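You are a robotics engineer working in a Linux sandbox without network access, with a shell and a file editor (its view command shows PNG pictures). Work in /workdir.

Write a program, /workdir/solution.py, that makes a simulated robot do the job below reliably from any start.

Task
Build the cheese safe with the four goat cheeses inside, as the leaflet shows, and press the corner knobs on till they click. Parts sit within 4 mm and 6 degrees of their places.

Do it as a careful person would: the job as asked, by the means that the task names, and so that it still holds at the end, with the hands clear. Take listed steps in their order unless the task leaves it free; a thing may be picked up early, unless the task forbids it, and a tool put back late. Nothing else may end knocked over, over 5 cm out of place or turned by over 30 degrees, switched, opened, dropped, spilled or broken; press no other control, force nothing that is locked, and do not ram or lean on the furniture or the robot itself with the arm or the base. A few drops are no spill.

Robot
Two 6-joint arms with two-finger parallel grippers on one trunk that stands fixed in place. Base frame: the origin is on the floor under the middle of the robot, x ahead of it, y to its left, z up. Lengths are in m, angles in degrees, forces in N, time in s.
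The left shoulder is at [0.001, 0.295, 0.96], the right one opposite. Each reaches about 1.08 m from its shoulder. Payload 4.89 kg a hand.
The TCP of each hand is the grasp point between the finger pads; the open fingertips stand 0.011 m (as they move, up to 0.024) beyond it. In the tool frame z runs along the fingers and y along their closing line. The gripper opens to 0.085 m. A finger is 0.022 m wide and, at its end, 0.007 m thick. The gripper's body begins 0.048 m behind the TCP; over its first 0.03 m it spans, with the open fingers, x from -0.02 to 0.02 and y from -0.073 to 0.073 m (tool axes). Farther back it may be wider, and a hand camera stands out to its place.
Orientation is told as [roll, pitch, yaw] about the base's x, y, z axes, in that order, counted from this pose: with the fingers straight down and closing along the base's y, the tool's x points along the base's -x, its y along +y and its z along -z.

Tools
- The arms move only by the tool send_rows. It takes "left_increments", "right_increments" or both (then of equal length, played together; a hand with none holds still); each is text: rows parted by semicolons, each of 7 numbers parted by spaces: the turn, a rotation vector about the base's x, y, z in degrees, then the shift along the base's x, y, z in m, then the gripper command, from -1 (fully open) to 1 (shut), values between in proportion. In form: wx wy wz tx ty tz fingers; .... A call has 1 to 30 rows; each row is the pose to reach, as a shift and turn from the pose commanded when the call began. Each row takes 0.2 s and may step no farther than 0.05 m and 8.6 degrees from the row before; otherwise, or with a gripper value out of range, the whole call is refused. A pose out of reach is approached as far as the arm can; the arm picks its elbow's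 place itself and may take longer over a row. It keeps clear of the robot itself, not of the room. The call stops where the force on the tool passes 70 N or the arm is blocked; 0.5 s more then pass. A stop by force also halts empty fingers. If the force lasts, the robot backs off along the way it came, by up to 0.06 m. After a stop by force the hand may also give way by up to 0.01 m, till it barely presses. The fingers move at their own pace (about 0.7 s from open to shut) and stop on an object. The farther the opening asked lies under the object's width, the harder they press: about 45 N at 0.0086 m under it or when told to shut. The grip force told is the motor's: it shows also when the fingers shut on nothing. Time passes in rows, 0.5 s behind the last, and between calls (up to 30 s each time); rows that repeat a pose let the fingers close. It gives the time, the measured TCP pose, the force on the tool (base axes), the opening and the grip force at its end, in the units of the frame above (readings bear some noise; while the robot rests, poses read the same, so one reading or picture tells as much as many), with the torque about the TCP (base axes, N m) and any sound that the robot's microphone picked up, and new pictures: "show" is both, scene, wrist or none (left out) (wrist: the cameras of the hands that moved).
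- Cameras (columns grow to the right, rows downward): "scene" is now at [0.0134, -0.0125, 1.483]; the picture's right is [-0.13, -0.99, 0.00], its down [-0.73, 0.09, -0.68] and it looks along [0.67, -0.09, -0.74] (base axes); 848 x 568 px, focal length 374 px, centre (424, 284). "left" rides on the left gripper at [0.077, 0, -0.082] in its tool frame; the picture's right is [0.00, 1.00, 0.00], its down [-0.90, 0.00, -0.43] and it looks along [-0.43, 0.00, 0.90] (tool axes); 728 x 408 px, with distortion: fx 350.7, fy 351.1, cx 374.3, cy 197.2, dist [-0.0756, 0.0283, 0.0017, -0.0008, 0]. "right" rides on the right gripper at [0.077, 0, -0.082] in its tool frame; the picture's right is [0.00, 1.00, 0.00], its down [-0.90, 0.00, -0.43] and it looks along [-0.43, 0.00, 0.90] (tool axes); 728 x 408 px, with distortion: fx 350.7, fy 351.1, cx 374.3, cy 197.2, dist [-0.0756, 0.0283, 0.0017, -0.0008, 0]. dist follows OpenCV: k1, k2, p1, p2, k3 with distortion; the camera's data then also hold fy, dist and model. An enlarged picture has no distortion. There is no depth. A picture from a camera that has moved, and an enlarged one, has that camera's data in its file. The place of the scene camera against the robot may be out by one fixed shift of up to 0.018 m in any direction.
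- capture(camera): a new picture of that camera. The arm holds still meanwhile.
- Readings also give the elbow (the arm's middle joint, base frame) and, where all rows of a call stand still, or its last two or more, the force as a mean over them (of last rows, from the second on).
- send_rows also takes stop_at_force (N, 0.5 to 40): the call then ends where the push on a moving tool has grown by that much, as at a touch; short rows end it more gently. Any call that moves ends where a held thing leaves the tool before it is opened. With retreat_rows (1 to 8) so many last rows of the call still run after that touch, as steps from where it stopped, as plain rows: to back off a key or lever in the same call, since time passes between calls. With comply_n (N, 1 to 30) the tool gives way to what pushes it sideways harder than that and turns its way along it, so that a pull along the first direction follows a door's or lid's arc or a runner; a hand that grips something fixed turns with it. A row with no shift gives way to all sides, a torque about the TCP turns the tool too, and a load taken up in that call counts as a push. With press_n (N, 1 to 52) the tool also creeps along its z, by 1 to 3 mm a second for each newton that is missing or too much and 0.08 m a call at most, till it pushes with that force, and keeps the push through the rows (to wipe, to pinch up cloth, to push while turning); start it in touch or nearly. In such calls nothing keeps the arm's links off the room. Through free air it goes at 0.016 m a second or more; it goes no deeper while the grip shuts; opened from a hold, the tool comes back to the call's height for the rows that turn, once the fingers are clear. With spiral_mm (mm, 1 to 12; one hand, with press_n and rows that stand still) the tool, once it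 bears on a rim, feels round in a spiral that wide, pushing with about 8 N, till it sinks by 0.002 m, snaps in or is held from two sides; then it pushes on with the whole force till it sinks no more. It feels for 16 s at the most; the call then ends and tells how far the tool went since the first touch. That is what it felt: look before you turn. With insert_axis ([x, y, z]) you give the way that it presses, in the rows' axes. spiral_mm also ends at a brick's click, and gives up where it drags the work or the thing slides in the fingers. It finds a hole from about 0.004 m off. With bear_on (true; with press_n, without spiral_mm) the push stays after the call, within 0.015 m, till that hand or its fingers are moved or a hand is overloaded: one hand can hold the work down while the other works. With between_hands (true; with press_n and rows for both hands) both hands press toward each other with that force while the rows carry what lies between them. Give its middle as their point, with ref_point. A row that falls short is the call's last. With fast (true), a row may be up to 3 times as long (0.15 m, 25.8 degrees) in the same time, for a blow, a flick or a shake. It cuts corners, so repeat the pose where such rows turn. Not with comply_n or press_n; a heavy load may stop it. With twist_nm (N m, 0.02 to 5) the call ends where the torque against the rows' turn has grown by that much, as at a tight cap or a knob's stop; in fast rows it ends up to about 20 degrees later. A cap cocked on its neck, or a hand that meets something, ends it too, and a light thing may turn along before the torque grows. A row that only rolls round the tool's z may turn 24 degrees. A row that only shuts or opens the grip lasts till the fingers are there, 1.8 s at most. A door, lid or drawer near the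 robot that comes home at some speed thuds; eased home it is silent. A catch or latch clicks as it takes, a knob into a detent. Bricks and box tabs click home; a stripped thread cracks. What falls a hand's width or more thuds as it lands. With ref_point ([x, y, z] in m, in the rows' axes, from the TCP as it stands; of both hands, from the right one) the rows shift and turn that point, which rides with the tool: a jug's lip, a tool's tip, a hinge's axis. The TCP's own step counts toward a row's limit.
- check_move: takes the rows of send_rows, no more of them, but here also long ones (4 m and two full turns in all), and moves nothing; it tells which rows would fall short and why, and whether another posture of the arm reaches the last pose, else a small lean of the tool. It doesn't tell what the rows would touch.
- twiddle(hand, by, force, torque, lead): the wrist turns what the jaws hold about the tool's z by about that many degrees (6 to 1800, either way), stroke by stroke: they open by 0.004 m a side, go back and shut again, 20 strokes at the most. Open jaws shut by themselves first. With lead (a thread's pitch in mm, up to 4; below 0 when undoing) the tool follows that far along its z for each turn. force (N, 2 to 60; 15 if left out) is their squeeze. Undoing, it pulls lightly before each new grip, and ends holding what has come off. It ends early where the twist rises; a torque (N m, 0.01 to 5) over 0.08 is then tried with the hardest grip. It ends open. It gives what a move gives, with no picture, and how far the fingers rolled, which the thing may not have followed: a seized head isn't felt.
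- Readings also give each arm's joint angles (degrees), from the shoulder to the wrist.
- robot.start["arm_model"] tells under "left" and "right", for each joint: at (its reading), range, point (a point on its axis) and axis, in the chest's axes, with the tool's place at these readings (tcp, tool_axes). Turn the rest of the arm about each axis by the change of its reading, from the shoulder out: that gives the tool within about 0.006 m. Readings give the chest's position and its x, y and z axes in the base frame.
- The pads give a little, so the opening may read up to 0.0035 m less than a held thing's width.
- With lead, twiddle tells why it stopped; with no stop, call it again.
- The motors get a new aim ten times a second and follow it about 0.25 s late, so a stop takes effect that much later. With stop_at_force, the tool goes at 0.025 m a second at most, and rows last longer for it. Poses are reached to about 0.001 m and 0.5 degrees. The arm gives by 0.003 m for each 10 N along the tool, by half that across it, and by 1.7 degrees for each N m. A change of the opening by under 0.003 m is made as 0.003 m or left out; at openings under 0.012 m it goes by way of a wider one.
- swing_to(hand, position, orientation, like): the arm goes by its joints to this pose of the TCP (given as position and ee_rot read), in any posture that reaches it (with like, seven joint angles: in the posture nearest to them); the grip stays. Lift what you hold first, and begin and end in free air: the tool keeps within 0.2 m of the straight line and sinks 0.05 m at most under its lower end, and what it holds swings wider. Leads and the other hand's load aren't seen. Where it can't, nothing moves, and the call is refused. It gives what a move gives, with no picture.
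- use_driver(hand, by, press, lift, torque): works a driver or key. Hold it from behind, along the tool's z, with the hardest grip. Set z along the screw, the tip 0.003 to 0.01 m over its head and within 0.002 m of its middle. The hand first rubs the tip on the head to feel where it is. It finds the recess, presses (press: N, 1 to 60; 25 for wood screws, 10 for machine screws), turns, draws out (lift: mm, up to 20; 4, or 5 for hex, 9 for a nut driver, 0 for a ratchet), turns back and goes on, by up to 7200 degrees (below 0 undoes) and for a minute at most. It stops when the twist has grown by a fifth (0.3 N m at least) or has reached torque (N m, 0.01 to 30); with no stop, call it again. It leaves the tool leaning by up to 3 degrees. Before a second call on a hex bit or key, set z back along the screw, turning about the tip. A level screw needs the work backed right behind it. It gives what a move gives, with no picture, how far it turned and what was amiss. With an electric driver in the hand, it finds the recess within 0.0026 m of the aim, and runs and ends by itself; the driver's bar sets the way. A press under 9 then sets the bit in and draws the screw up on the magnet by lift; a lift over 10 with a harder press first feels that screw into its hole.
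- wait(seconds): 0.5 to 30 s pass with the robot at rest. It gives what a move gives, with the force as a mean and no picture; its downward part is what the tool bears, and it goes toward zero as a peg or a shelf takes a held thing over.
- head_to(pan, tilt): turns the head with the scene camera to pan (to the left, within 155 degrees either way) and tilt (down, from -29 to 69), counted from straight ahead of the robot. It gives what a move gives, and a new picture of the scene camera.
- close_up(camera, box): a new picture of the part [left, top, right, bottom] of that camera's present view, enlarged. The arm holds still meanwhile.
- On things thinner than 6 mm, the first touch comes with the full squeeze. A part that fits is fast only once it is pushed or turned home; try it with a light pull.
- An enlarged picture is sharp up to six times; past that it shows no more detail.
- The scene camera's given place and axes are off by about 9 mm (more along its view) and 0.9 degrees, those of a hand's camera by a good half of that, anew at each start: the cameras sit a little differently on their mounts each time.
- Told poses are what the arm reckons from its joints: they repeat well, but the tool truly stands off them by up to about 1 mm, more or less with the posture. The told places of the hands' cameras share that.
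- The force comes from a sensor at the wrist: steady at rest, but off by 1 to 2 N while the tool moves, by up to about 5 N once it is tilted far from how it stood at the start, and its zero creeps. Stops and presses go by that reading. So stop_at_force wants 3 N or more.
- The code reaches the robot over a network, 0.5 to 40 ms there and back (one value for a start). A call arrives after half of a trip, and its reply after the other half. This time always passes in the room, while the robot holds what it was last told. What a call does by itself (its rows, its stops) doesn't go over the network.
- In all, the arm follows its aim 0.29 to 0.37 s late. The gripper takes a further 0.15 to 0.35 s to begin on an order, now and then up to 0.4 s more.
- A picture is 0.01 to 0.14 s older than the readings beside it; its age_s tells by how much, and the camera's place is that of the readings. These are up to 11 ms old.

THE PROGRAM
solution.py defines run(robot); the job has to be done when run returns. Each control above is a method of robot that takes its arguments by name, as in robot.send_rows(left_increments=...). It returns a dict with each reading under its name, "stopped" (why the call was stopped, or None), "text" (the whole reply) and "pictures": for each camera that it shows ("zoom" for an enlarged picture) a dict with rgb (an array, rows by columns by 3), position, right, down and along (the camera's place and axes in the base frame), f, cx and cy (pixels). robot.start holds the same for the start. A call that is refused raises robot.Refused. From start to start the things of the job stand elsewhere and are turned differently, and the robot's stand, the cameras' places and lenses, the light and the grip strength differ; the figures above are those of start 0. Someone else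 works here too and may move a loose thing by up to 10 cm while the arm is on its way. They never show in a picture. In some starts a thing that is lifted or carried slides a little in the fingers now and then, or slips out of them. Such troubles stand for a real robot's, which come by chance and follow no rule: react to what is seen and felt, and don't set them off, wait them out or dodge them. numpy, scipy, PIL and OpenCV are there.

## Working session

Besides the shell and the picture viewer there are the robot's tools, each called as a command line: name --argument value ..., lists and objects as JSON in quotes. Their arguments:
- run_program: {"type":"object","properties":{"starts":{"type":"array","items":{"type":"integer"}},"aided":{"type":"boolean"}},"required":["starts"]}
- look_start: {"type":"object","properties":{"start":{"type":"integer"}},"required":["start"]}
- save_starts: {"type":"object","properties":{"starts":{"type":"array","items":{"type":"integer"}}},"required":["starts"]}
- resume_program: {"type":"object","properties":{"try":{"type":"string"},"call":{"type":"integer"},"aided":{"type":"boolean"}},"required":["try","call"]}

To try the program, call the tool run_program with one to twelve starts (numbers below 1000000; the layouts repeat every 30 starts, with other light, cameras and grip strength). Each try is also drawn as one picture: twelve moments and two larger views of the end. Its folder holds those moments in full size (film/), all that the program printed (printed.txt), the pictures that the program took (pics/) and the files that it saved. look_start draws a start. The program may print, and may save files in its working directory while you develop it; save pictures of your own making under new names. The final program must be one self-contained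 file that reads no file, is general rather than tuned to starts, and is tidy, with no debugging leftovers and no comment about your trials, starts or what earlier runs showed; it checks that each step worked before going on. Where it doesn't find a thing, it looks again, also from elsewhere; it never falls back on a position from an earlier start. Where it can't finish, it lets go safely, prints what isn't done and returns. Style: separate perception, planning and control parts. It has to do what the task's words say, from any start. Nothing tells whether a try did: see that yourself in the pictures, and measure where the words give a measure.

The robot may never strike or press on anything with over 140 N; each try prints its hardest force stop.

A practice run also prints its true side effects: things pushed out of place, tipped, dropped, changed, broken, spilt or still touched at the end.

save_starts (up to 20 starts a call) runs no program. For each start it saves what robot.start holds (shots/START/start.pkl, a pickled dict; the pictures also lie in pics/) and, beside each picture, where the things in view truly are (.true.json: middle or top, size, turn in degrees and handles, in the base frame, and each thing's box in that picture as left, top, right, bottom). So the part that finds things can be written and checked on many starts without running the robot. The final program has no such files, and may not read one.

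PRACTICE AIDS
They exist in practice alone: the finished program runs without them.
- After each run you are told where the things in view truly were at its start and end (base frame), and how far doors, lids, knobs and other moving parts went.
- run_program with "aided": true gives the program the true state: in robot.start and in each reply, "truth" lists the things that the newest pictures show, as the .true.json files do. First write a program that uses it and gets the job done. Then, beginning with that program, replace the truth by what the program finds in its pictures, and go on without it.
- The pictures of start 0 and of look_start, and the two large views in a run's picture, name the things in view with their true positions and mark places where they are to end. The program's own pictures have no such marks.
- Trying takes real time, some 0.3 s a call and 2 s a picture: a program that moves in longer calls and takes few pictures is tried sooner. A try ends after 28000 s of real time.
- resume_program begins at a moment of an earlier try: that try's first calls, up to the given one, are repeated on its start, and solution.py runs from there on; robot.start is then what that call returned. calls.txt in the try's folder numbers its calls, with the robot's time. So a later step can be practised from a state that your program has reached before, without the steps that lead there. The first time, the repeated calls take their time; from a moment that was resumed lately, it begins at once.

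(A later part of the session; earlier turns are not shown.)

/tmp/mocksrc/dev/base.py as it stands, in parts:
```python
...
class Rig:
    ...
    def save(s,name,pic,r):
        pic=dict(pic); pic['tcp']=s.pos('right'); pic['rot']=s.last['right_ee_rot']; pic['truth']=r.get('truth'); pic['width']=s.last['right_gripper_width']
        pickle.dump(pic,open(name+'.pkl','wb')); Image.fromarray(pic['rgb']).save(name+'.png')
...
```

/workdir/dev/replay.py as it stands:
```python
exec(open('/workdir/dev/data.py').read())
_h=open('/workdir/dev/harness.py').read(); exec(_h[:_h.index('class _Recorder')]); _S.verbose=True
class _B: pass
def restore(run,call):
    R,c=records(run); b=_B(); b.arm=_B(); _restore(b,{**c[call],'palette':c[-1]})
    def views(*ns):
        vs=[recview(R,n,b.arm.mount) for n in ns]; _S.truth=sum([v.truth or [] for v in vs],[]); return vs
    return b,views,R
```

run_program --starts '[430,431,432,433,434,435,436,437,438,439,440,441]' --aided false

```text
start 430: the program ran to its end; ended at 445 s after 207 calls; force stops 0; side effects: none; picture: runs/035_start430/film.png
truly, at the start (base frame, m): cheese safe floor middle [0.825, -0.266, 0.757], turned -45.0 degrees; drying rack middle [0.687, 0.02, 0.776], turned -45.0 degrees; goat cheese middle [0.857, -0.446, 0.753], turned -45.0 degrees; goat cheese middle [0.913, -0.503, 0.753], turned -45.0 degrees; goat cheese middle [0.97, -0.559, 0.753], turned -45.0 degrees; goat cheese middle [1.027, -0.616, 0.753], turned -45.0 degrees; grooved post middle [0.903, -0.393, 0.82], turned -45.0 degrees; grooved post middle [0.942, -0.432, 0.82], turned -45.0 degrees; grooved post middle [0.945, -0.351, 0.82], turned -45.0 degrees; grooved post middle [0.984, -0.39, 0.82], turned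 -45.0 degrees; gauze panel middle [0.485, -0.015, 0.801], turned 45.0 degrees; gauze panel middle [0.525, -0.054, 0.801], turned 45.0 degrees; gauze panel middle [0.564, -0.094, 0.801], turned 45.0 degrees; front panel middle [0.608, -0.137, 0.801], turned 45.0 degrees; safe roof middle [1.101, -0.471, 0.762], turned -45.0 degrees; corner knob middle [0.611, -0.205, 0.753], turned -45.0 degrees
truly, at the end (base frame, m): cheese safe floor middle [0.825, -0.266, 0.757], turned -45.0 degrees; drying rack middle [0.825, -0.266, 0.806], turned -45.0 degrees; goat cheese middle [0.825, -0.312, 0.794], turned -46.0 degrees; goat cheese middle [0.825, -0.22, 0.794], turned -45.0 degrees; goat cheese middle [0.872, -0.266, 0.794], turned -45.0 degrees; goat cheese middle [0.779, -0.266, 0.794], turned -41.0 degrees; grooved post middle [0.931, -0.266, 0.831], turned 135.0 degrees; grooved post middle [0.719, -0.266, 0.831], turned -45.0 degrees; grooved post middle [0.825, -0.372, 0.831], turned 44.0 degrees; grooved post middle [0.825, -0.16, 0.831], turned -135.0 degrees; gauze panel middle [0.878, -0.319, 0.831], turned 45.0 degrees; gauze panel middle [0.772, -0.213, 0.831], turned 45.0 degrees; gauze panel middle [0.878, -0.213, 0.831], turned -45.0 degrees; front panel middle [0.768, -0.323, 0.831], turned -45.0 degrees; safe roof middle [0.825, -0.266, 0.91], turned -45.0 degrees; corner knob middle [0.719, -0.266, 0.912], turned -44.0 degrees
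The cheese safe is built.

start 431: the program ran to its end; ended at 476 s after 222 calls; force stops 0; side effects: none; picture: runs/035_start431/film.png
truly, at the start (base frame, m): cheese safe floor middle [0.803, -0.259, 0.757], turned -44.0 degrees; drying rack middle [0.66, 0.025, 0.776], turned -44.0 degrees; goat cheese middle [0.838, -0.439, 0.753], turned -44.0 degrees; goat cheese middle [0.896, -0.494, 0.753], turned -44.0 degrees; goat cheese middle [0.954, -0.55, 0.753], turned -44.0 degrees; goat cheese middle [1.011, -0.605, 0.753], turned -44.0 degrees; grooved post middle [0.883, -0.385, 0.82], turned -44.0 degrees; grooved post middle [0.923, -0.423, 0.82], turned -44.0 degrees; grooved post middle [0.925, -0.342, 0.82], turned -44.0 degrees; grooved post middle [0.964, -0.38, 0.82], turned -44.0 degrees; gauze panel middle [0.459, -0.014, 0.801], turned 46.0 degrees; gauze panel middle [0.499, -0.053, 0.801], turned 46.0 degrees; gauze panel middle [0.54, -0.092, 0.801], turned 46.0 degrees; front panel middle [0.584, -0.134, 0.801], turned 46.0 degrees; safe roof middle [1.083, -0.459, 0.762], turned -44.0 degrees; corner knob middle [0.588, -0.202, 0.753], turned -44.0 degrees
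truly, at the end (base frame, m): cheese safe floor middle [0.803, -0.259, 0.757], turned -44.0 degrees; drying rack middle [0.804, -0.259, 0.806], turned -44.0 degrees; goat cheese middle [0.802, -0.213, 0.794], turned -27.0 degrees; goat cheese middle [0.804, -0.306, 0.794], turned -27.0 degrees; goat cheese middle [0.849, -0.258, 0.794], turned -44.0 degrees; goat cheese middle [0.756, -0.26, 0.794], turned -44.0 degrees; grooved post middle [0.909, -0.257, 0.831], turned 136.0 degrees; grooved post middle [0.697, -0.261, 0.831], turned -44.0 degrees; grooved post middle [0.805, -0.365, 0.831], turned 46.0 degrees; grooved post middle [0.801, -0.153, 0.831], turned -133.0 degrees; gauze panel middle [0.855, -0.205, 0.831], turned -44.0 degrees; gauze panel middle [0.749, -0.207, 0.831], turned 46.0 degrees; gauze panel middle [0.857, -0.311, 0.831], turned 46.0 degrees; front panel middle [0.747, -0.317, 0.831], turned -44.0 degrees; safe roof middle [0.804, -0.259, 0.91], turned -44.0 degrees; corner knob middle [0.805, -0.365, 0.912], turned -44.0 degrees
Trying again: the rack has slipped out of the fingers.
The cheese safe is built.

start 432: the program ran to its end; ended at 451 s after 210 calls; force stops 0; side effects: none; picture: runs/035_start432/film.png
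truly, at the start (base frame, m): cheese safe floor middle [0.816, -0.263, 0.757], turned -45.0 degrees; drying rack middle [0.676, 0.023, 0.776], turned -45.0 degrees; goat cheese middle [0.849, -0.443, 0.753], turned -45.0 degrees; goat cheese middle [0.905, -0.499, 0.753], turned -45.0 degrees; goat cheese middle [0.962, -0.555, 0.753], turned -45.0 degrees; goat cheese middle [1.019, -0.612, 0.753], turned -45.0 degrees; grooved post middle [0.894, -0.39, 0.82], turned -45.0 degrees; grooved post middle [0.933, -0.428, 0.82], turned -45.0 degrees; grooved post middle [0.936, -0.347, 0.82], turned -45.0 degrees; grooved post middle [0.976, -0.386, 0.82], turned -45.0 degrees; gauze panel middle [0.475, -0.013, 0.801], turned 45.0 degrees; gauze panel middle [0.515, -0.052, 0.801], turned 45.0 degrees; gauze panel middle [0.555, -0.092, 0.801], turned 45.0 degrees; front panel middle [0.598, -0.134, 0.801], turned 45.0 degrees; safe roof middle [1.093, -0.466, 0.762], turned -45.0 degrees; corner knob middle [0.601, -0.202, 0.753], turned -45.0 degrees
truly, at the end (base frame, m): cheese safe floor middle [0.816, -0.263, 0.757], turned -45.0 degrees; drying rack middle [0.816, -0.263, 0.806], turned -45.0 degrees; goat cheese middle [0.816, -0.309, 0.794], turned -47.0 degrees; goat cheese middle [0.816, -0.216, 0.794], turned -45.0 degrees; goat cheese middle [0.863, -0.262, 0.794], turned -28.0 degrees; goat cheese middle [0.769, -0.263, 0.794], turned -27.0 degrees; grooved post middle [0.922, -0.262, 0.831], turned 136.0 degrees; grooved post middle [0.815, -0.157, 0.831], turned -135.0 degrees; grooved post middle [0.71, -0.263, 0.831], turned -45.0 degrees; grooved post middle [0.817, -0.369, 0.831], turned 45.0 degrees; gauze panel middle [0.87, -0.315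, 0.831], turned 45.0 degrees; gauze panel middle [0.763, -0.209, 0.831], turned 45.0 degrees; gauze panel middle [0.868, -0.21, 0.831], turned -45.0 degrees; front panel middle [0.76, -0.32, 0.831], turned -45.0 degrees; safe roof middle [0.816, -0.263, 0.91], turned -45.0 degrees; corner knob middle [0.71, -0.263, 0.912], turned -46.0 degrees
The cheese safe is built.

start 433: the program ran to its end; ended at 846 s after 408 calls; force stops 0; side effects: none; picture: runs/035_start433/film.png
truly, at the start (base frame, m): cheese safe floor middle [0.816, -0.279, 0.757], turned -45.0 degrees; drying rack middle [0.678, 0.007, 0.776], turned -45.0 degrees; goat cheese middle [0.848, -0.459, 0.753], turned -45.0 degrees; goat cheese middle [0.904, -0.516, 0.753], turned -45.0 degrees; goat cheese middle [0.961, -0.573, 0.753], turned -45.0 degrees; goat cheese middle [1.017, -0.629, 0.753], turned -45.0 degrees; grooved post middle [0.893, -0.406, 0.82], turned -45.0 degrees; grooved post middle [0.932, -0.445, 0.82], turned -45.0 degrees; grooved post middle [0.936, -0.364, 0.82], turned -45.0 degrees; grooved post middle [0.975, -0.403, 0.82], turned -45.0 degrees; gauze panel middle [0.476, -0.027, 0.801], turned 45.0 degrees; gauze panel middle [0.516, -0.067, 0.801], turned 45.0 degrees; gauze panel middle [0.555, -0.107, 0.801], turned 45.0 degrees; front panel middle [0.599, -0.15, 0.801], turned 45.0 degrees; safe roof middle [1.091, -0.484, 0.762], turned -45.0 degrees; corner knob middle [0.601, -0.218, 0.753], turned -45.0 degrees
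truly, at the end (base frame, m): cheese safe floor middle [0.816, -0.279, 0.757], turned -45.0 degrees; drying rack middle [0.816, -0.279, 0.806], turned -45.0 degrees; goat cheese middle [0.815, -0.326, 0.794], turned -46.0 degrees; goat cheese middle [0.816, -0.232, 0.794], turned -24.0 degrees; goat cheese middle [0.863, -0.28, 0.794], turned -44.0 degrees; goat cheese middle [0.769, -0.28, 0.794], turned -41.0 degrees; grooved post middle [0.922, -0.279, 0.831], turned 135.0 degrees; grooved post middle [0.71, -0.279, 0.831], turned -45.0 degrees; grooved post middle [0.816, -0.385, 0.831], turned 45.0 degrees; grooved post middle [0.816, -0.173, 0.831], turned -135.0 degrees; gauze panel middle [0.869, -0.226, 0.831], turned -45.0 degrees; gauze panel middle [0.763, -0.226, 0.831], turned 45.0 degrees; gauze panel middle [0.869, -0.332, 0.831], turned 45.0 degrees; front panel middle [0.759, -0.336, 0.831], turned -45.0 degrees; safe roof middle [0.817, -0.279, 0.91], turned -45.0 degrees; corner knob middle [0.816, -0.385, 0.912], turned -45.0 degrees
Trying again: the cheese has slipped out of the fingers.
Trying again: the knob has slipped out of the fingers.
The cheese safe is built.

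start 434: the program ran to its end; ended at 446 s after 206 calls; force stops 0; side effects: none; picture: runs/035_start434/film.png
truly, at the start (base frame, m): cheese safe floor middle [0.816, -0.284, 0.757], turned -45.0 degrees; drying rack middle [0.679, 0.002, 0.776], turned -45.0 degrees; goat cheese middle [0.848, -0.465, 0.753], turned -45.0 degrees; goat cheese middle [0.904, -0.522, 0.753], turned -45.0 degrees; goat cheese middle [0.961, -0.578, 0.753], turned -45.0 degrees; goat cheese middle [1.017, -0.635, 0.753], turned -45.0 degrees; grooved post middle [0.894, -0.412, 0.82], turned -45.0 degrees; grooved post middle [0.933, -0.451, 0.82], turned -45.0 degrees; grooved post middle [0.936, -0.37, 0.82], turned -45.0 degrees; grooved post middle [0.975, -0.409, 0.82], turned -45.0 degrees; gauze panel middle [0.477, -0.032, 0.801], turned 45.0 degrees; gauze panel middle [0.517, -0.072, 0.801], turned 45.0 degrees; gauze panel middle [0.556, -0.111, 0.801], turned 45.0 degrees; front panel middle [0.599, -0.155, 0.801], turned 45.0 degrees; safe roof middle [1.092, -0.49, 0.762], turned -45.0 degrees; corner knob middle [0.602, -0.223, 0.753], turned -45.0 degrees
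truly, at the end (base frame, m): cheese safe floor middle [0.816, -0.284, 0.757], turned -45.0 degrees; drying rack middle [0.817, -0.285, 0.806], turned -45.0 degrees; goat cheese middle [0.816, -0.238, 0.794], turned -28.0 degrees; goat cheese middle [0.816, -0.331, 0.794], turned -29.0 degrees; goat cheese middle [0.863, -0.285, 0.794], turned -28.0 degrees; goat cheese middle [0.769, -0.285, 0.794], turned -15.0 degrees; grooved post middle [0.922, -0.285, 0.832], turned 135.0 degrees; grooved post middle [0.817, -0.178, 0.831], turned -135.0 degrees; grooved post middle [0.816, -0.39, 0.831], turned 45.0 degrees; grooved post middle [0.71, -0.284, 0.832], turned -45.0 degrees; gauze panel middle [0.764, -0.231, 0.831], turned 45.0 degrees; gauze panel middle [0.869, -0.337, 0.831], turned 45.0 degrees; gauze panel middle [0.87, -0.232, 0.831], turned 135.0 degrees; front panel middle [0.76, -0.341, 0.831], turned -45.0 degrees; safe roof middle [0.817, -0.284, 0.91], turned -45.0 degrees; corner knob middle [0.711, -0.284, 0.912], turned -47.0 degrees
The cheese safe is built.

start 435: the program ran to its end; ended at 431 s after 201 calls; force stops 0; side effects: none; picture: runs/035_start435/film.png
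truly, at the start (base frame, m): cheese safe floor middle [0.816, -0.26, 0.757], turned -45.0 degrees; drying rack middle [0.68, 0.027, 0.776], turned -45.0 degrees; goat cheese middle [0.847, -0.441, 0.753], turned -45.0 degrees; goat cheese middle [0.903, -0.498, 0.753], turned -45.0 degrees; goat cheese middle [0.959, -0.555, 0.753], turned -45.0 degrees; goat cheese middle [1.016, -0.612, 0.753], turned -45.0 degrees; grooved post middle [0.893, -0.388, 0.82], turned -45.0 degrees; grooved post middle [0.932, -0.427, 0.82], turned -45.0 degrees; grooved post middle [0.936, -0.346, 0.82], turned -45.0 degrees; grooved post middle [0.975, -0.385, 0.82], turned -45.0 degrees; gauze panel middle [0.478, -0.007, 0.801], turned 45.0 degrees; gauze panel middle [0.518, -0.047, 0.801], turned 45.0 degrees; gauze panel middle [0.557, -0.086, 0.801], turned 45.0 degrees; front panel middle [0.6, -0.13, 0.801], turned 45.0 degrees; safe roof middle [1.091, -0.467, 0.762], turned -45.0 degrees; corner knob middle [0.602, -0.198, 0.753], turned -45.0 degrees
truly, at the end (base frame, m): cheese safe floor middle [0.816, -0.26, 0.757], turned -45.0 degrees; drying rack middle [0.817, -0.261, 0.806], turned -45.0 degrees; goat cheese middle [0.817, -0.213, 0.794], turned -46.0 degrees; goat cheese middle [0.816, -0.307, 0.794], turned -29.0 degrees; goat cheese middle [0.862, -0.26, 0.794], turned -55.0 degrees; goat cheese middle [0.769, -0.26, 0.794], turned -45.0 degrees; grooved post middle [0.922, -0.261, 0.831], turned 135.0 degrees; grooved post middle [0.816, -0.366, 0.832], turned 45.0 degrees; grooved post middle [0.817, -0.154, 0.831], turned -135.0 degrees; grooved post middle [0.71, -0.26, 0.831], turned -45.0 degrees; gauze panel middle [0.869, -0.208, 0.831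], turned -45.0 degrees; gauze panel middle [0.764, -0.207, 0.831], turned 45.0 degrees; gauze panel middle [0.869, -0.313, 0.831], turned 45.0 degrees; front panel middle [0.76, -0.317, 0.831], turned -45.0 degrees; safe roof middle [0.817, -0.261, 0.91], turned -45.0 degrees; corner knob middle [0.816, -0.366, 0.912], turned -45.0 degrees
The cheese safe is built.

start 436: the program ran to its end; ended at 517 s after 237 calls; force stops 0; side effects: none; picture: runs/035_start436/film.png
truly, at the start (base frame, m): cheese safe floor middle [0.826, -0.294, 0.757], turned -45.0 degrees; drying rack middle [0.687, -0.008, 0.776], turned -45.0 degrees; goat cheese middle [0.859, -0.474, 0.753], turned -45.0 degrees; goat cheese middle [0.916, -0.53, 0.753], turned -45.0 degrees; goat cheese middle [0.972, -0.586, 0.753], turned -45.0 degrees; goat cheese middle [1.029, -0.643, 0.753], turned -45.0 degrees; grooved post middle [0.905, -0.421, 0.82], turned -45.0 degrees; grooved post middle [0.944, -0.459, 0.82], turned -45.0 degrees; grooved post middle [0.947, -0.378, 0.82], turned -45.0 degrees; grooved post middle [0.986, -0.417, 0.82], turned -45.0 degrees; gauze panel middle [0.486, -0.043, 0.801], turned 45.0 degrees; gauze panel middle [0.526, -0.083, 0.801], turned 45.0 degrees; gauze panel middle [0.565, -0.122, 0.801], turned 45.0 degrees; front panel middle [0.609, -0.165, 0.801], turned 45.0 degrees; safe roof middle [1.103, -0.498, 0.762], turned -45.0 degrees; corner knob middle [0.612, -0.233, 0.753], turned -45.0 degrees
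truly, at the end (base frame, m): cheese safe floor middle [0.826, -0.294, 0.757], turned -45.0 degrees; drying rack middle [0.826, -0.293, 0.806], turned -45.0 degrees; goat cheese middle [0.827, -0.34, 0.794], turned -44.0 degrees; goat cheese middle [0.827, -0.247, 0.794], turned -45.0 degrees; goat cheese middle [0.873, -0.293, 0.794], turned -45.0 degrees; goat cheese middle [0.779, -0.294, 0.794], turned -44.0 degrees; grooved post middle [0.72, -0.294, 0.831], turned -44.0 degrees; grooved post middle [0.827, -0.4, 0.831], turned 45.0 degrees; grooved post middle [0.826, -0.187, 0.831], turned -135.0 degrees; grooved post middle [0.932, -0.293, 0.831], turned 135.0 degrees; gauze panel middle [0.879, -0.241, 0.831], turned -45.0 degrees; gauze panel middle [0.773, -0.241, 0.831], turned 45.0 degrees; gauze panel middle [0.88, -0.347, 0.831], turned 45.0 degrees; front panel middle [0.77, -0.351, 0.831], turned -45.0 degrees; safe roof middle [0.826, -0.294, 0.91], turned -45.0 degrees; corner knob middle [0.827, -0.4, 0.912], turned -45.0 degrees
The cheese safe is built.

start 437: the program ran to its end; ended at 419 s after 195 calls; force stops 0; side effects: none; picture: runs/035_start437/film.png
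truly, at the start (base frame, m): cheese safe floor middle [0.814, -0.274, 0.757], turned -44.0 degrees; drying rack middle [0.673, 0.011, 0.776], turned -44.0 degrees; goat cheese middle [0.847, -0.454, 0.753], turned -44.0 degrees; goat cheese middle [0.905, -0.51, 0.753], turned -44.0 degrees; goat cheese middle [0.962, -0.566, 0.753], turned -44.0 degrees; goat cheese middle [1.019, -0.622, 0.753], turned -44.0 degrees; grooved post middle [0.893, -0.4, 0.82], turned -44.0 degrees; grooved post middle [0.932, -0.439, 0.82], turned -44.0 degrees; grooved post middle [0.935, -0.357, 0.82], turned -44.0 degrees; grooved post middle [0.974, -0.396, 0.82], turned -44.0 degrees; gauze panel middle [0.472, -0.025, 0.801], turned 46.0 degrees; gauze panel middle [0.512, -0.065, 0.801], turned 46.0 degrees; gauze panel middle [0.552, -0.104, 0.801], turned 46.0 degrees; front panel middle [0.595, -0.146, 0.801], turned 46.0 degrees; safe roof middle [1.092, -0.476, 0.762], turned -44.0 degrees; corner knob middle [0.599, -0.214, 0.753], turned -44.0 degrees
truly, at the end (base frame, m): cheese safe floor middle [0.814, -0.274, 0.757], turned -44.0 degrees; drying rack middle [0.814, -0.274, 0.806], turned -44.0 degrees; goat cheese middle [0.814, -0.321, 0.794], turned -46.0 degrees; goat cheese middle [0.813, -0.227, 0.794], turned -44.0 degrees; goat cheese middle [0.86, -0.273, 0.794], turned -28.0 degrees; goat cheese middle [0.767, -0.275, 0.794], turned -15.0 degrees; grooved post middle [0.92, -0.272, 0.831], turned 135.0 degrees; grooved post middle [0.707, -0.275, 0.832], turned -45.0 degrees; grooved post middle [0.815, -0.38, 0.832], turned 45.0 degrees; grooved post middle [0.813, -0.168, 0.831], turned -134.0 degrees; gauze panel middle [0.866, -0.22, 0.831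], turned -44.0 degrees; gauze panel middle [0.76, -0.221, 0.831], turned 46.0 degrees; gauze panel middle [0.867, -0.326, 0.831], turned 46.0 degrees; front panel middle [0.758, -0.331, 0.831], turned -44.0 degrees; safe roof middle [0.814, -0.274, 0.91], turned -44.0 degrees; corner knob middle [0.707, -0.275, 0.912], turned -47.0 degrees
The cheese safe is built.

start 438: the program ran to its end; ended at 414 s after 194 calls; force stops 0; side effects: none; picture: runs/035_start438/film.png
truly, at the start (base frame, m): cheese safe floor middle [0.818, -0.286, 0.757], turned -45.0 degrees; drying rack middle [0.68, 0.001, 0.776], turned -45.0 degrees; goat cheese middle [0.85, -0.466, 0.753], turned -45.0 degrees; goat cheese middle [0.907, -0.522, 0.753], turned -45.0 degrees; goat cheese middle [0.963, -0.579, 0.753], turned -45.0 degrees; goat cheese middle [1.02, -0.635, 0.753], turned -45.0 degrees; grooved post middle [0.896, -0.413, 0.82], turned -45.0 degrees; grooved post middle [0.935, -0.452, 0.82], turned -45.0 degrees; grooved post middle [0.938, -0.37, 0.82], turned -45.0 degrees; grooved post middle [0.977, -0.409, 0.82], turned -45.0 degrees; gauze panel middle [0.478, -0.034, 0.801], turned 45.0 degrees; gauze panel middle [0.518, -0.074, 0.801], turned 45.0 degrees; gauze panel middle [0.558, -0.113, 0.801], turned 45.0 degrees; front panel middle [0.601, -0.156, 0.801], turned 45.0 degrees; safe roof middle [1.094, -0.49, 0.762], turned -45.0 degrees; corner knob middle [0.604, -0.224, 0.753], turned -45.0 degrees
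truly, at the end (base frame, m): cheese safe floor middle [0.818, -0.286, 0.757], turned -45.0 degrees; drying rack middle [0.818, -0.285, 0.806], turned -45.0 degrees; goat cheese middle [0.817, -0.239, 0.794], turned -29.0 degrees; goat cheese middle [0.819, -0.332, 0.794], turned -29.0 degrees; goat cheese middle [0.864, -0.286, 0.794], turned -45.0 degrees; goat cheese middle [0.771, -0.286, 0.794], turned -45.0 degrees; grooved post middle [0.924, -0.285, 0.831], turned 135.0 degrees; grooved post middle [0.818, -0.18, 0.831], turned -135.0 degrees; grooved post middle [0.818, -0.392, 0.831], turned 45.0 degrees; grooved post middle [0.712, -0.286, 0.831], turned -45.0 degrees; gauze panel middle [0.871, -0.339, 0.831], turned 45.0 degrees; gauze panel middle [0.765, -0.232, 0.831], turned 45.0 degrees; gauze panel middle [0.871, -0.233, 0.831], turned 135.0 degrees; front panel middle [0.761, -0.342, 0.831], turned -45.0 degrees; safe roof middle [0.818, -0.286, 0.91], turned -45.0 degrees; corner knob middle [0.712, -0.286, 0.912], turned -44.0 degrees
The cheese safe is built.

start 439: the program ran to its end; ended at 438 s after 210 calls; force stops 0; side effects: none; picture: runs/035_start439/film.png
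truly, at the start (base frame, m): cheese safe floor middle [0.814, -0.27, 0.757], turned -45.0 degrees; drying rack middle [0.675, 0.017, 0.776], turned -45.0 degrees; goat cheese middle [0.845, -0.45, 0.753], turned -45.0 degrees; goat cheese middle [0.902, -0.506, 0.753], turned -45.0 degrees; goat cheese middle [0.959, -0.563, 0.753], turned -45.0 degrees; goat cheese middle [1.015, -0.619, 0.753], turned -45.0 degrees; grooved post middle [0.891, -0.397, 0.82], turned -45.0 degrees; grooved post middle [0.93, -0.436, 0.82], turned -45.0 degrees; grooved post middle [0.934, -0.354, 0.82], turned -45.0 degrees; grooved post middle [0.973, -0.393, 0.82], turned -45.0 degrees; gauze panel middle [0.474, -0.018, 0.801], turned 45.0 degrees; gauze panel middle [0.514, -0.058, 0.801], turned 45.0 degrees; gauze panel middle [0.553, -0.097, 0.801], turned 45.0 degrees; front panel middle [0.596, -0.14, 0.801], turned 45.0 degrees; safe roof middle [1.089, -0.474, 0.762], turned -45.0 degrees; corner knob middle [0.599, -0.208, 0.753], turned -45.0 degrees
truly, at the end (base frame, m): cheese safe floor middle [0.814, -0.27, 0.757], turned -45.0 degrees; drying rack middle [0.813, -0.27, 0.806], turned -45.0 degrees; goat cheese middle [0.814, -0.316, 0.794], turned -29.0 degrees; goat cheese middle [0.814, -0.223, 0.794], turned -46.0 degrees; goat cheese middle [0.859, -0.27, 0.794], turned -45.0 degrees; goat cheese middle [0.767, -0.269, 0.794], turned -44.0 degrees; grooved post middle [0.92, -0.269, 0.831], turned 135.0 degrees; grooved post middle [0.814, -0.376, 0.831], turned 46.0 degrees; grooved post middle [0.814, -0.163, 0.831], turned -135.0 degrees; grooved post middle [0.707, -0.27, 0.831], turned -45.0 degrees; gauze panel middle [0.867, -0.217, 0.831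], turned -45.0 degrees; gauze panel middle [0.76, -0.216, 0.831], turned 45.0 degrees; gauze panel middle [0.867, -0.322, 0.831], turned 45.0 degrees; front panel middle [0.757, -0.326, 0.831], turned -45.0 degrees; safe roof middle [0.814, -0.269, 0.91], turned -45.0 degrees; corner knob middle [0.814, -0.163, 0.912], turned -45.0 degrees
The cheese safe is built.

start 440: the program ran to its end; ended at 443 s after 206 calls; force stops 0; side effects: none; picture: runs/035_start440/film.png
truly, at the start (base frame, m): cheese safe floor middle [0.807, -0.272, 0.757], turned -44.0 degrees; drying rack middle [0.667, 0.013, 0.776], turned -44.0 degrees; goat cheese middle [0.841, -0.452, 0.753], turned -44.0 degrees; goat cheese middle [0.898, -0.508, 0.753], turned -44.0 degrees; goat cheese middle [0.955, -0.564, 0.753], turned -44.0 degrees; goat cheese middle [1.012, -0.62, 0.753], turned -44.0 degrees; grooved post middle [0.886, -0.399, 0.82], turned -44.0 degrees; grooved post middle [0.925, -0.437, 0.82], turned -44.0 degrees; grooved post middle [0.928, -0.356, 0.82], turned -44.0 degrees; grooved post middle [0.967, -0.394, 0.82], turned -44.0 degrees; gauze panel middle [0.465, -0.024, 0.801], turned 46.0 degrees; gauze panel middle [0.505, -0.063, 0.801], turned 46.0 degrees; gauze panel middle [0.545, -0.102, 0.801], turned 46.0 degrees; front panel middle [0.589, -0.145, 0.801], turned 46.0 degrees; safe roof middle [1.085, -0.475, 0.762], turned -44.0 degrees; corner knob middle [0.592, -0.213, 0.753], turned -44.0 degrees
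truly, at the end (base frame, m): cheese safe floor middle [0.807, -0.272, 0.757], turned -44.0 degrees; drying rack middle [0.807, -0.272, 0.806], turned -44.0 degrees; goat cheese middle [0.807, -0.319, 0.794], turned -47.0 degrees; goat cheese middle [0.807, -0.225, 0.794], turned -44.0 degrees; goat cheese middle [0.854, -0.272, 0.794], turned -44.0 degrees; goat cheese middle [0.761, -0.273, 0.794], turned -43.0 degrees; grooved post middle [0.913, -0.271, 0.831], turned 136.0 degrees; grooved post middle [0.701, -0.273, 0.831], turned -44.0 degrees; grooved post middle [0.808, -0.378, 0.831], turned 46.0 degrees; grooved post middle [0.806, -0.166, 0.831], turned -134.0 degrees; gauze panel middle [0.754, -0.22, 0.831], turned 46.0 degrees; gauze panel middle [0.86, -0.219, 0.831], turned -44.0 degrees; gauze panel middle [0.861, -0.324, 0.831], turned 46.0 degrees; front panel middle [0.751, -0.33, 0.831], turned -44.0 degrees; safe roof middle [0.807, -0.273, 0.91], turned -45.0 degrees; corner knob middle [0.808, -0.378, 0.912], turned -44.0 degrees
The cheese safe is built.

start 441: the program ran to its end; ended at 411 s after 194 calls; force stops 0; side effects: none; picture: runs/035_start441/film.png
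truly, at the start (base frame, m): cheese safe floor middle [0.792, -0.261, 0.757], turned -46.0 degrees; drying rack middle [0.657, 0.027, 0.776], turned -46.0 degrees; goat cheese middle [0.822, -0.441, 0.753], turned -46.0 degrees; goat cheese middle [0.879, -0.498, 0.753], turned -46.0 degrees; goat cheese middle [0.935, -0.556, 0.753], turned -46.0 degrees; goat cheese middle [0.991, -0.613, 0.753], turned -46.0 degrees; grooved post middle [0.869, -0.389, 0.82], turned -46.0 degrees; grooved post middle [0.907, -0.428, 0.82], turned -46.0 degrees; grooved post middle [0.912, -0.347, 0.82], turned -46.0 degrees; grooved post middle [0.95, -0.386, 0.82], turned -46.0 degrees; gauze panel middle [0.455, -0.006, 0.801], turned 44.0 degrees; gauze panel middle [0.494, -0.046, 0.801], turned 44.0 degrees; gauze panel middle [0.534, -0.086, 0.801], turned 44.0 degrees; front panel middle [0.576, -0.129, 0.801], turned 44.0 degrees; safe roof middle [1.066, -0.468, 0.762], turned -46.0 degrees; corner knob middle [0.579, -0.197, 0.753], turned -46.0 degrees
truly, at the end (base frame, m): cheese safe floor middle [0.792, -0.261, 0.757], turned -46.0 degrees; drying rack middle [0.792, -0.261, 0.806], turned -45.0 degrees; goat cheese middle [0.745, -0.261, 0.794], turned -44.0 degrees; goat cheese middle [0.792, -0.215, 0.794], turned -45.0 degrees; goat cheese middle [0.791, -0.308, 0.794], turned -29.0 degrees; goat cheese middle [0.839, -0.261, 0.794], turned -46.0 degrees; grooved post middle [0.793, -0.155, 0.831], turned -136.0 degrees; grooved post middle [0.898, -0.262, 0.831], turned 135.0 degrees; grooved post middle [0.791, -0.367, 0.831], turned 44.0 degrees; grooved post middle [0.686, -0.26, 0.831], turned -45.0 degrees; gauze panel middle [0.845, -0.314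, 0.831], turned 44.0 degrees; gauze panel middle [0.74, -0.207, 0.831], turned 44.0 degrees; gauze panel middle [0.846, -0.209, 0.831], turned 135.0 degrees; front panel middle [0.735, -0.317, 0.831], turned -45.0 degrees; safe roof middle [0.793, -0.261, 0.91], turned -46.0 degrees; corner knob middle [0.793, -0.155, 0.912], turned -45.0 degrees
The cheese safe is built.
```

```bash
cd /workdir; cp solution.py dev/final_035.py; rm -rf dev/src_035; cp -r src dev/src_035; ls runs/035_start433 runs/035_start433/film; for i in 430 431 432 433 434 435 436 437 438 439 440 441; do echo $i $(grep -o -i "click[a-z]*\|thud[a-z]*\|snap[a-z]*\|pop[a-z]*" runs/035_start$i/calls.txt | sort | uniq -c | tr '\n' ' '); done; tail -5 runs/035_start433/calls.txt | cut -c1-300
```

```text
runs/035_start433:
calls.txt
film
film.png
pics
printed.txt
solution.py

runs/035_start433/film:
00_0s.png
01_32s.png
02_77s.png
03_108s.png
04_154s.png
05_198s.png
06_269s.png
07_345s.png
08_433s.png
09_541s.png
10_711s.png
11_846s.png
430
431
432
433
434
435
436
437
438
439
440
441
404 840.7 s send_rows
405 842.7 s send_rows
406 842.8 s capture
407 845.7 s send_rows
408 845.7 s capture
```

View /workdir/runs/035_start433/film.png

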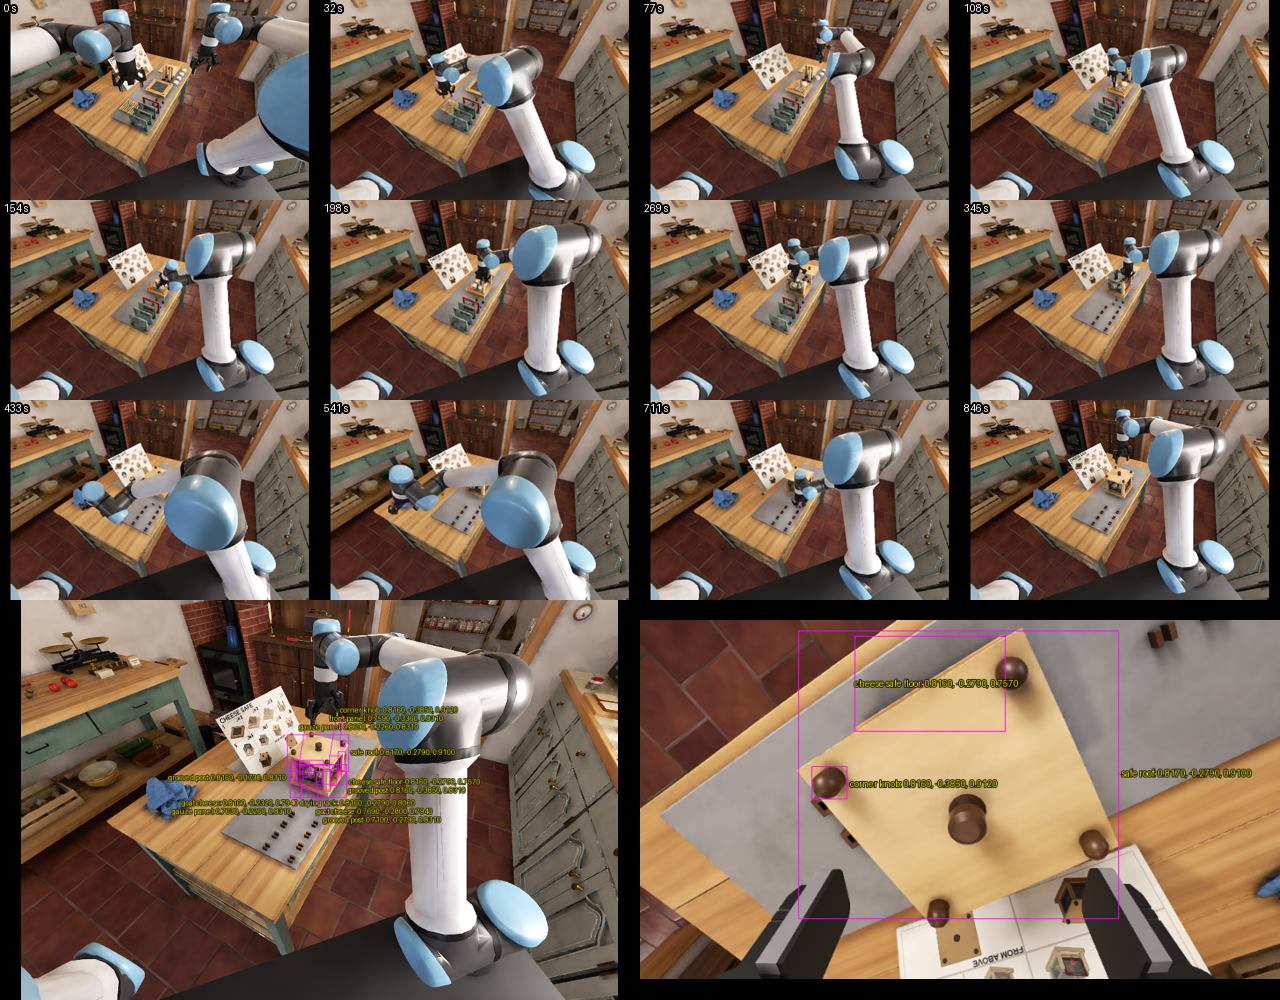

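View /workdir/runs/035_start431/film.png

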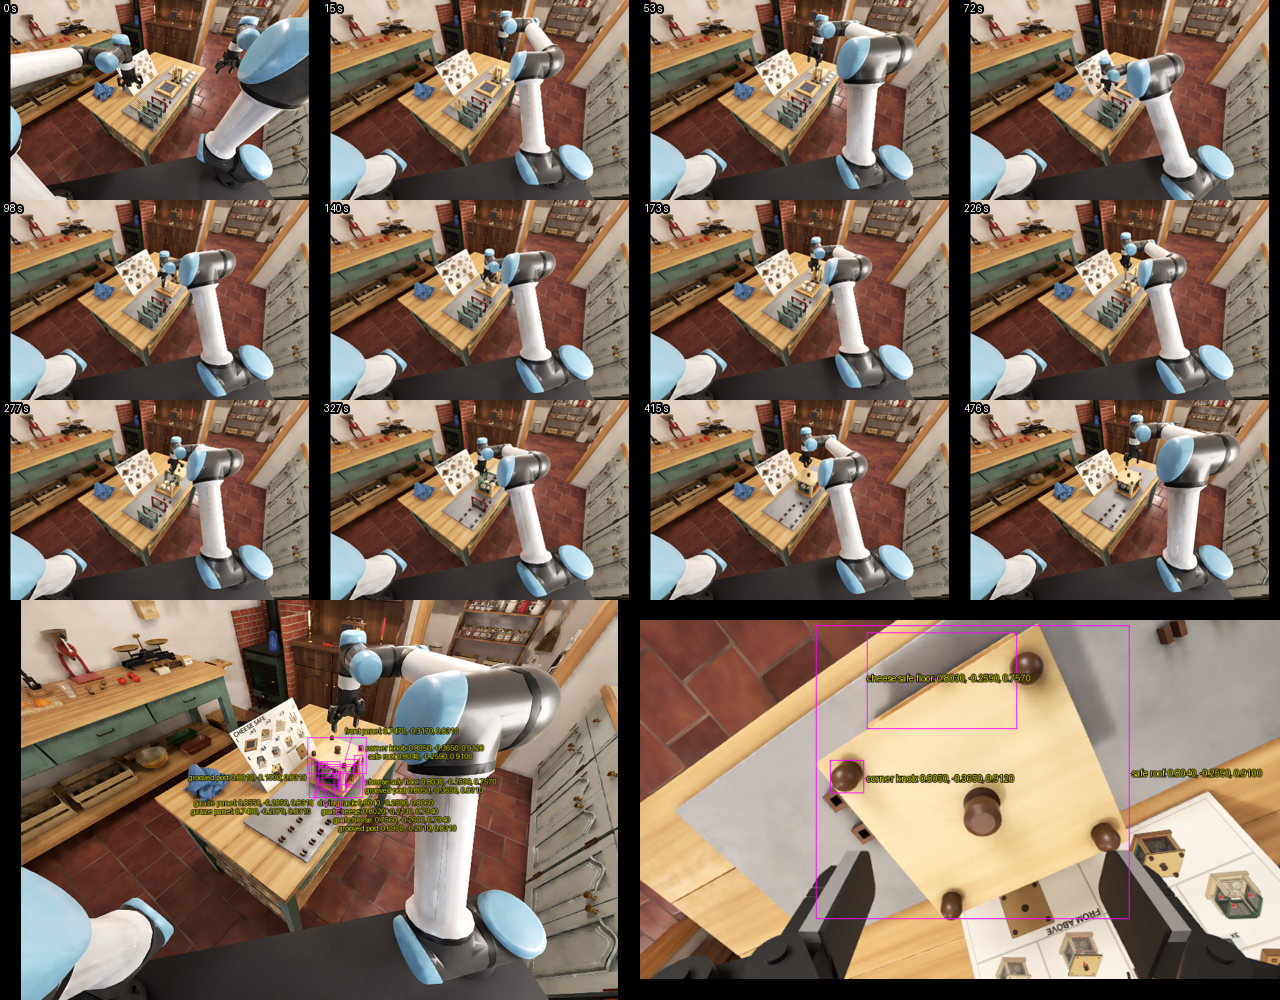

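```bash
cd /workdir; python - <<'E'
from PIL import Image, ImageDraw
import glob
W=Image.new('RGB',(4*480,3*270))
for k,i in enumerate(range(430,442)):
    f=sorted(glob.glob(f'runs/035_start{i}/pics/*right.png'))[-1]
    im=Image.open(f).convert('RGB').resize((480,270)); ImageDraw.Draw(im).text((4,4),str(i),fill=(255,255,0))
    W.paste(im,(k%4*480,k//4*270))
W.save('view/ends035.png')
E
ls runs/035_start433/pics | grep png | wc -l; ls runs/035_start433/pics | grep png | tail -95 | tr '\n' ' '; cat dev/finalpics.py
```

```text
174
233_right.png 235_right.png 237_right.png 239_right.png 242_right.png 244_right.png 246_right.png 248_right.png 250_right.png 252_right.png 254_right.png 257_right.png 259_right.png 261_right.png 263_right.png 265_right.png 267_right.png 270_right.png 272_right.png 274_right.png 276_right.png 278_right.png 283_right.png 286_right.png 288_right.png 290_right.png 292_right.png 294_right.png 297_right.png 299_right.png 301_right.png 303_right.png 305_right.png 307_right.png 309_right.png 311_right.png 314_right.png 316_right.png 318_right.png 320_right.png 322_right.png 324_right.png 326_right.png 328_right.png 331_right.png 333_right.png 335_right.png 337_right.png 339_right.png 341_right.png 343_right.png 345_right.png 348_right.png 350_right.png 352_right.png 354_right.png 356_right.png 358_right.png 360_right.png 363_right.png 365_right.png 367_right.png 369_right.png 371_right.png 373_right.png 375_right.png 377_right.png 382_right.png 385_right.png 387_right.png 389_right.png 391_right.png 393_right.png 395_right.png 397_right.png 399_right.png 401_right.png 404_right.png 406_right.png 408_right.png 410_right.png 412_right.png 414_right.png 416_right.png 418_right.png 426_right.png 428_right.png 430_right.png 432_right.png 434_right.png 436_right.png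 443_right.png 448_right.png 451_right.png 453_right.png exec(open('/workdir/dev/replay.py').read())
from PIL import Image
def fview(run,n,mount,cam,width=0.007):
    p=json.load(open(f'/workdir/runs/{run}/pics/{n:03d}_right.json')); p['rgb']=np.array(Image.open(f'/workdir/runs/{run}/pics/{n:03d}_right.png').convert('RGB'))
    v=View(p,mount); v.tool=v.told@inverse(cam); v.hand=[(fingers(round(width,3)),v.tool)]; return v
```

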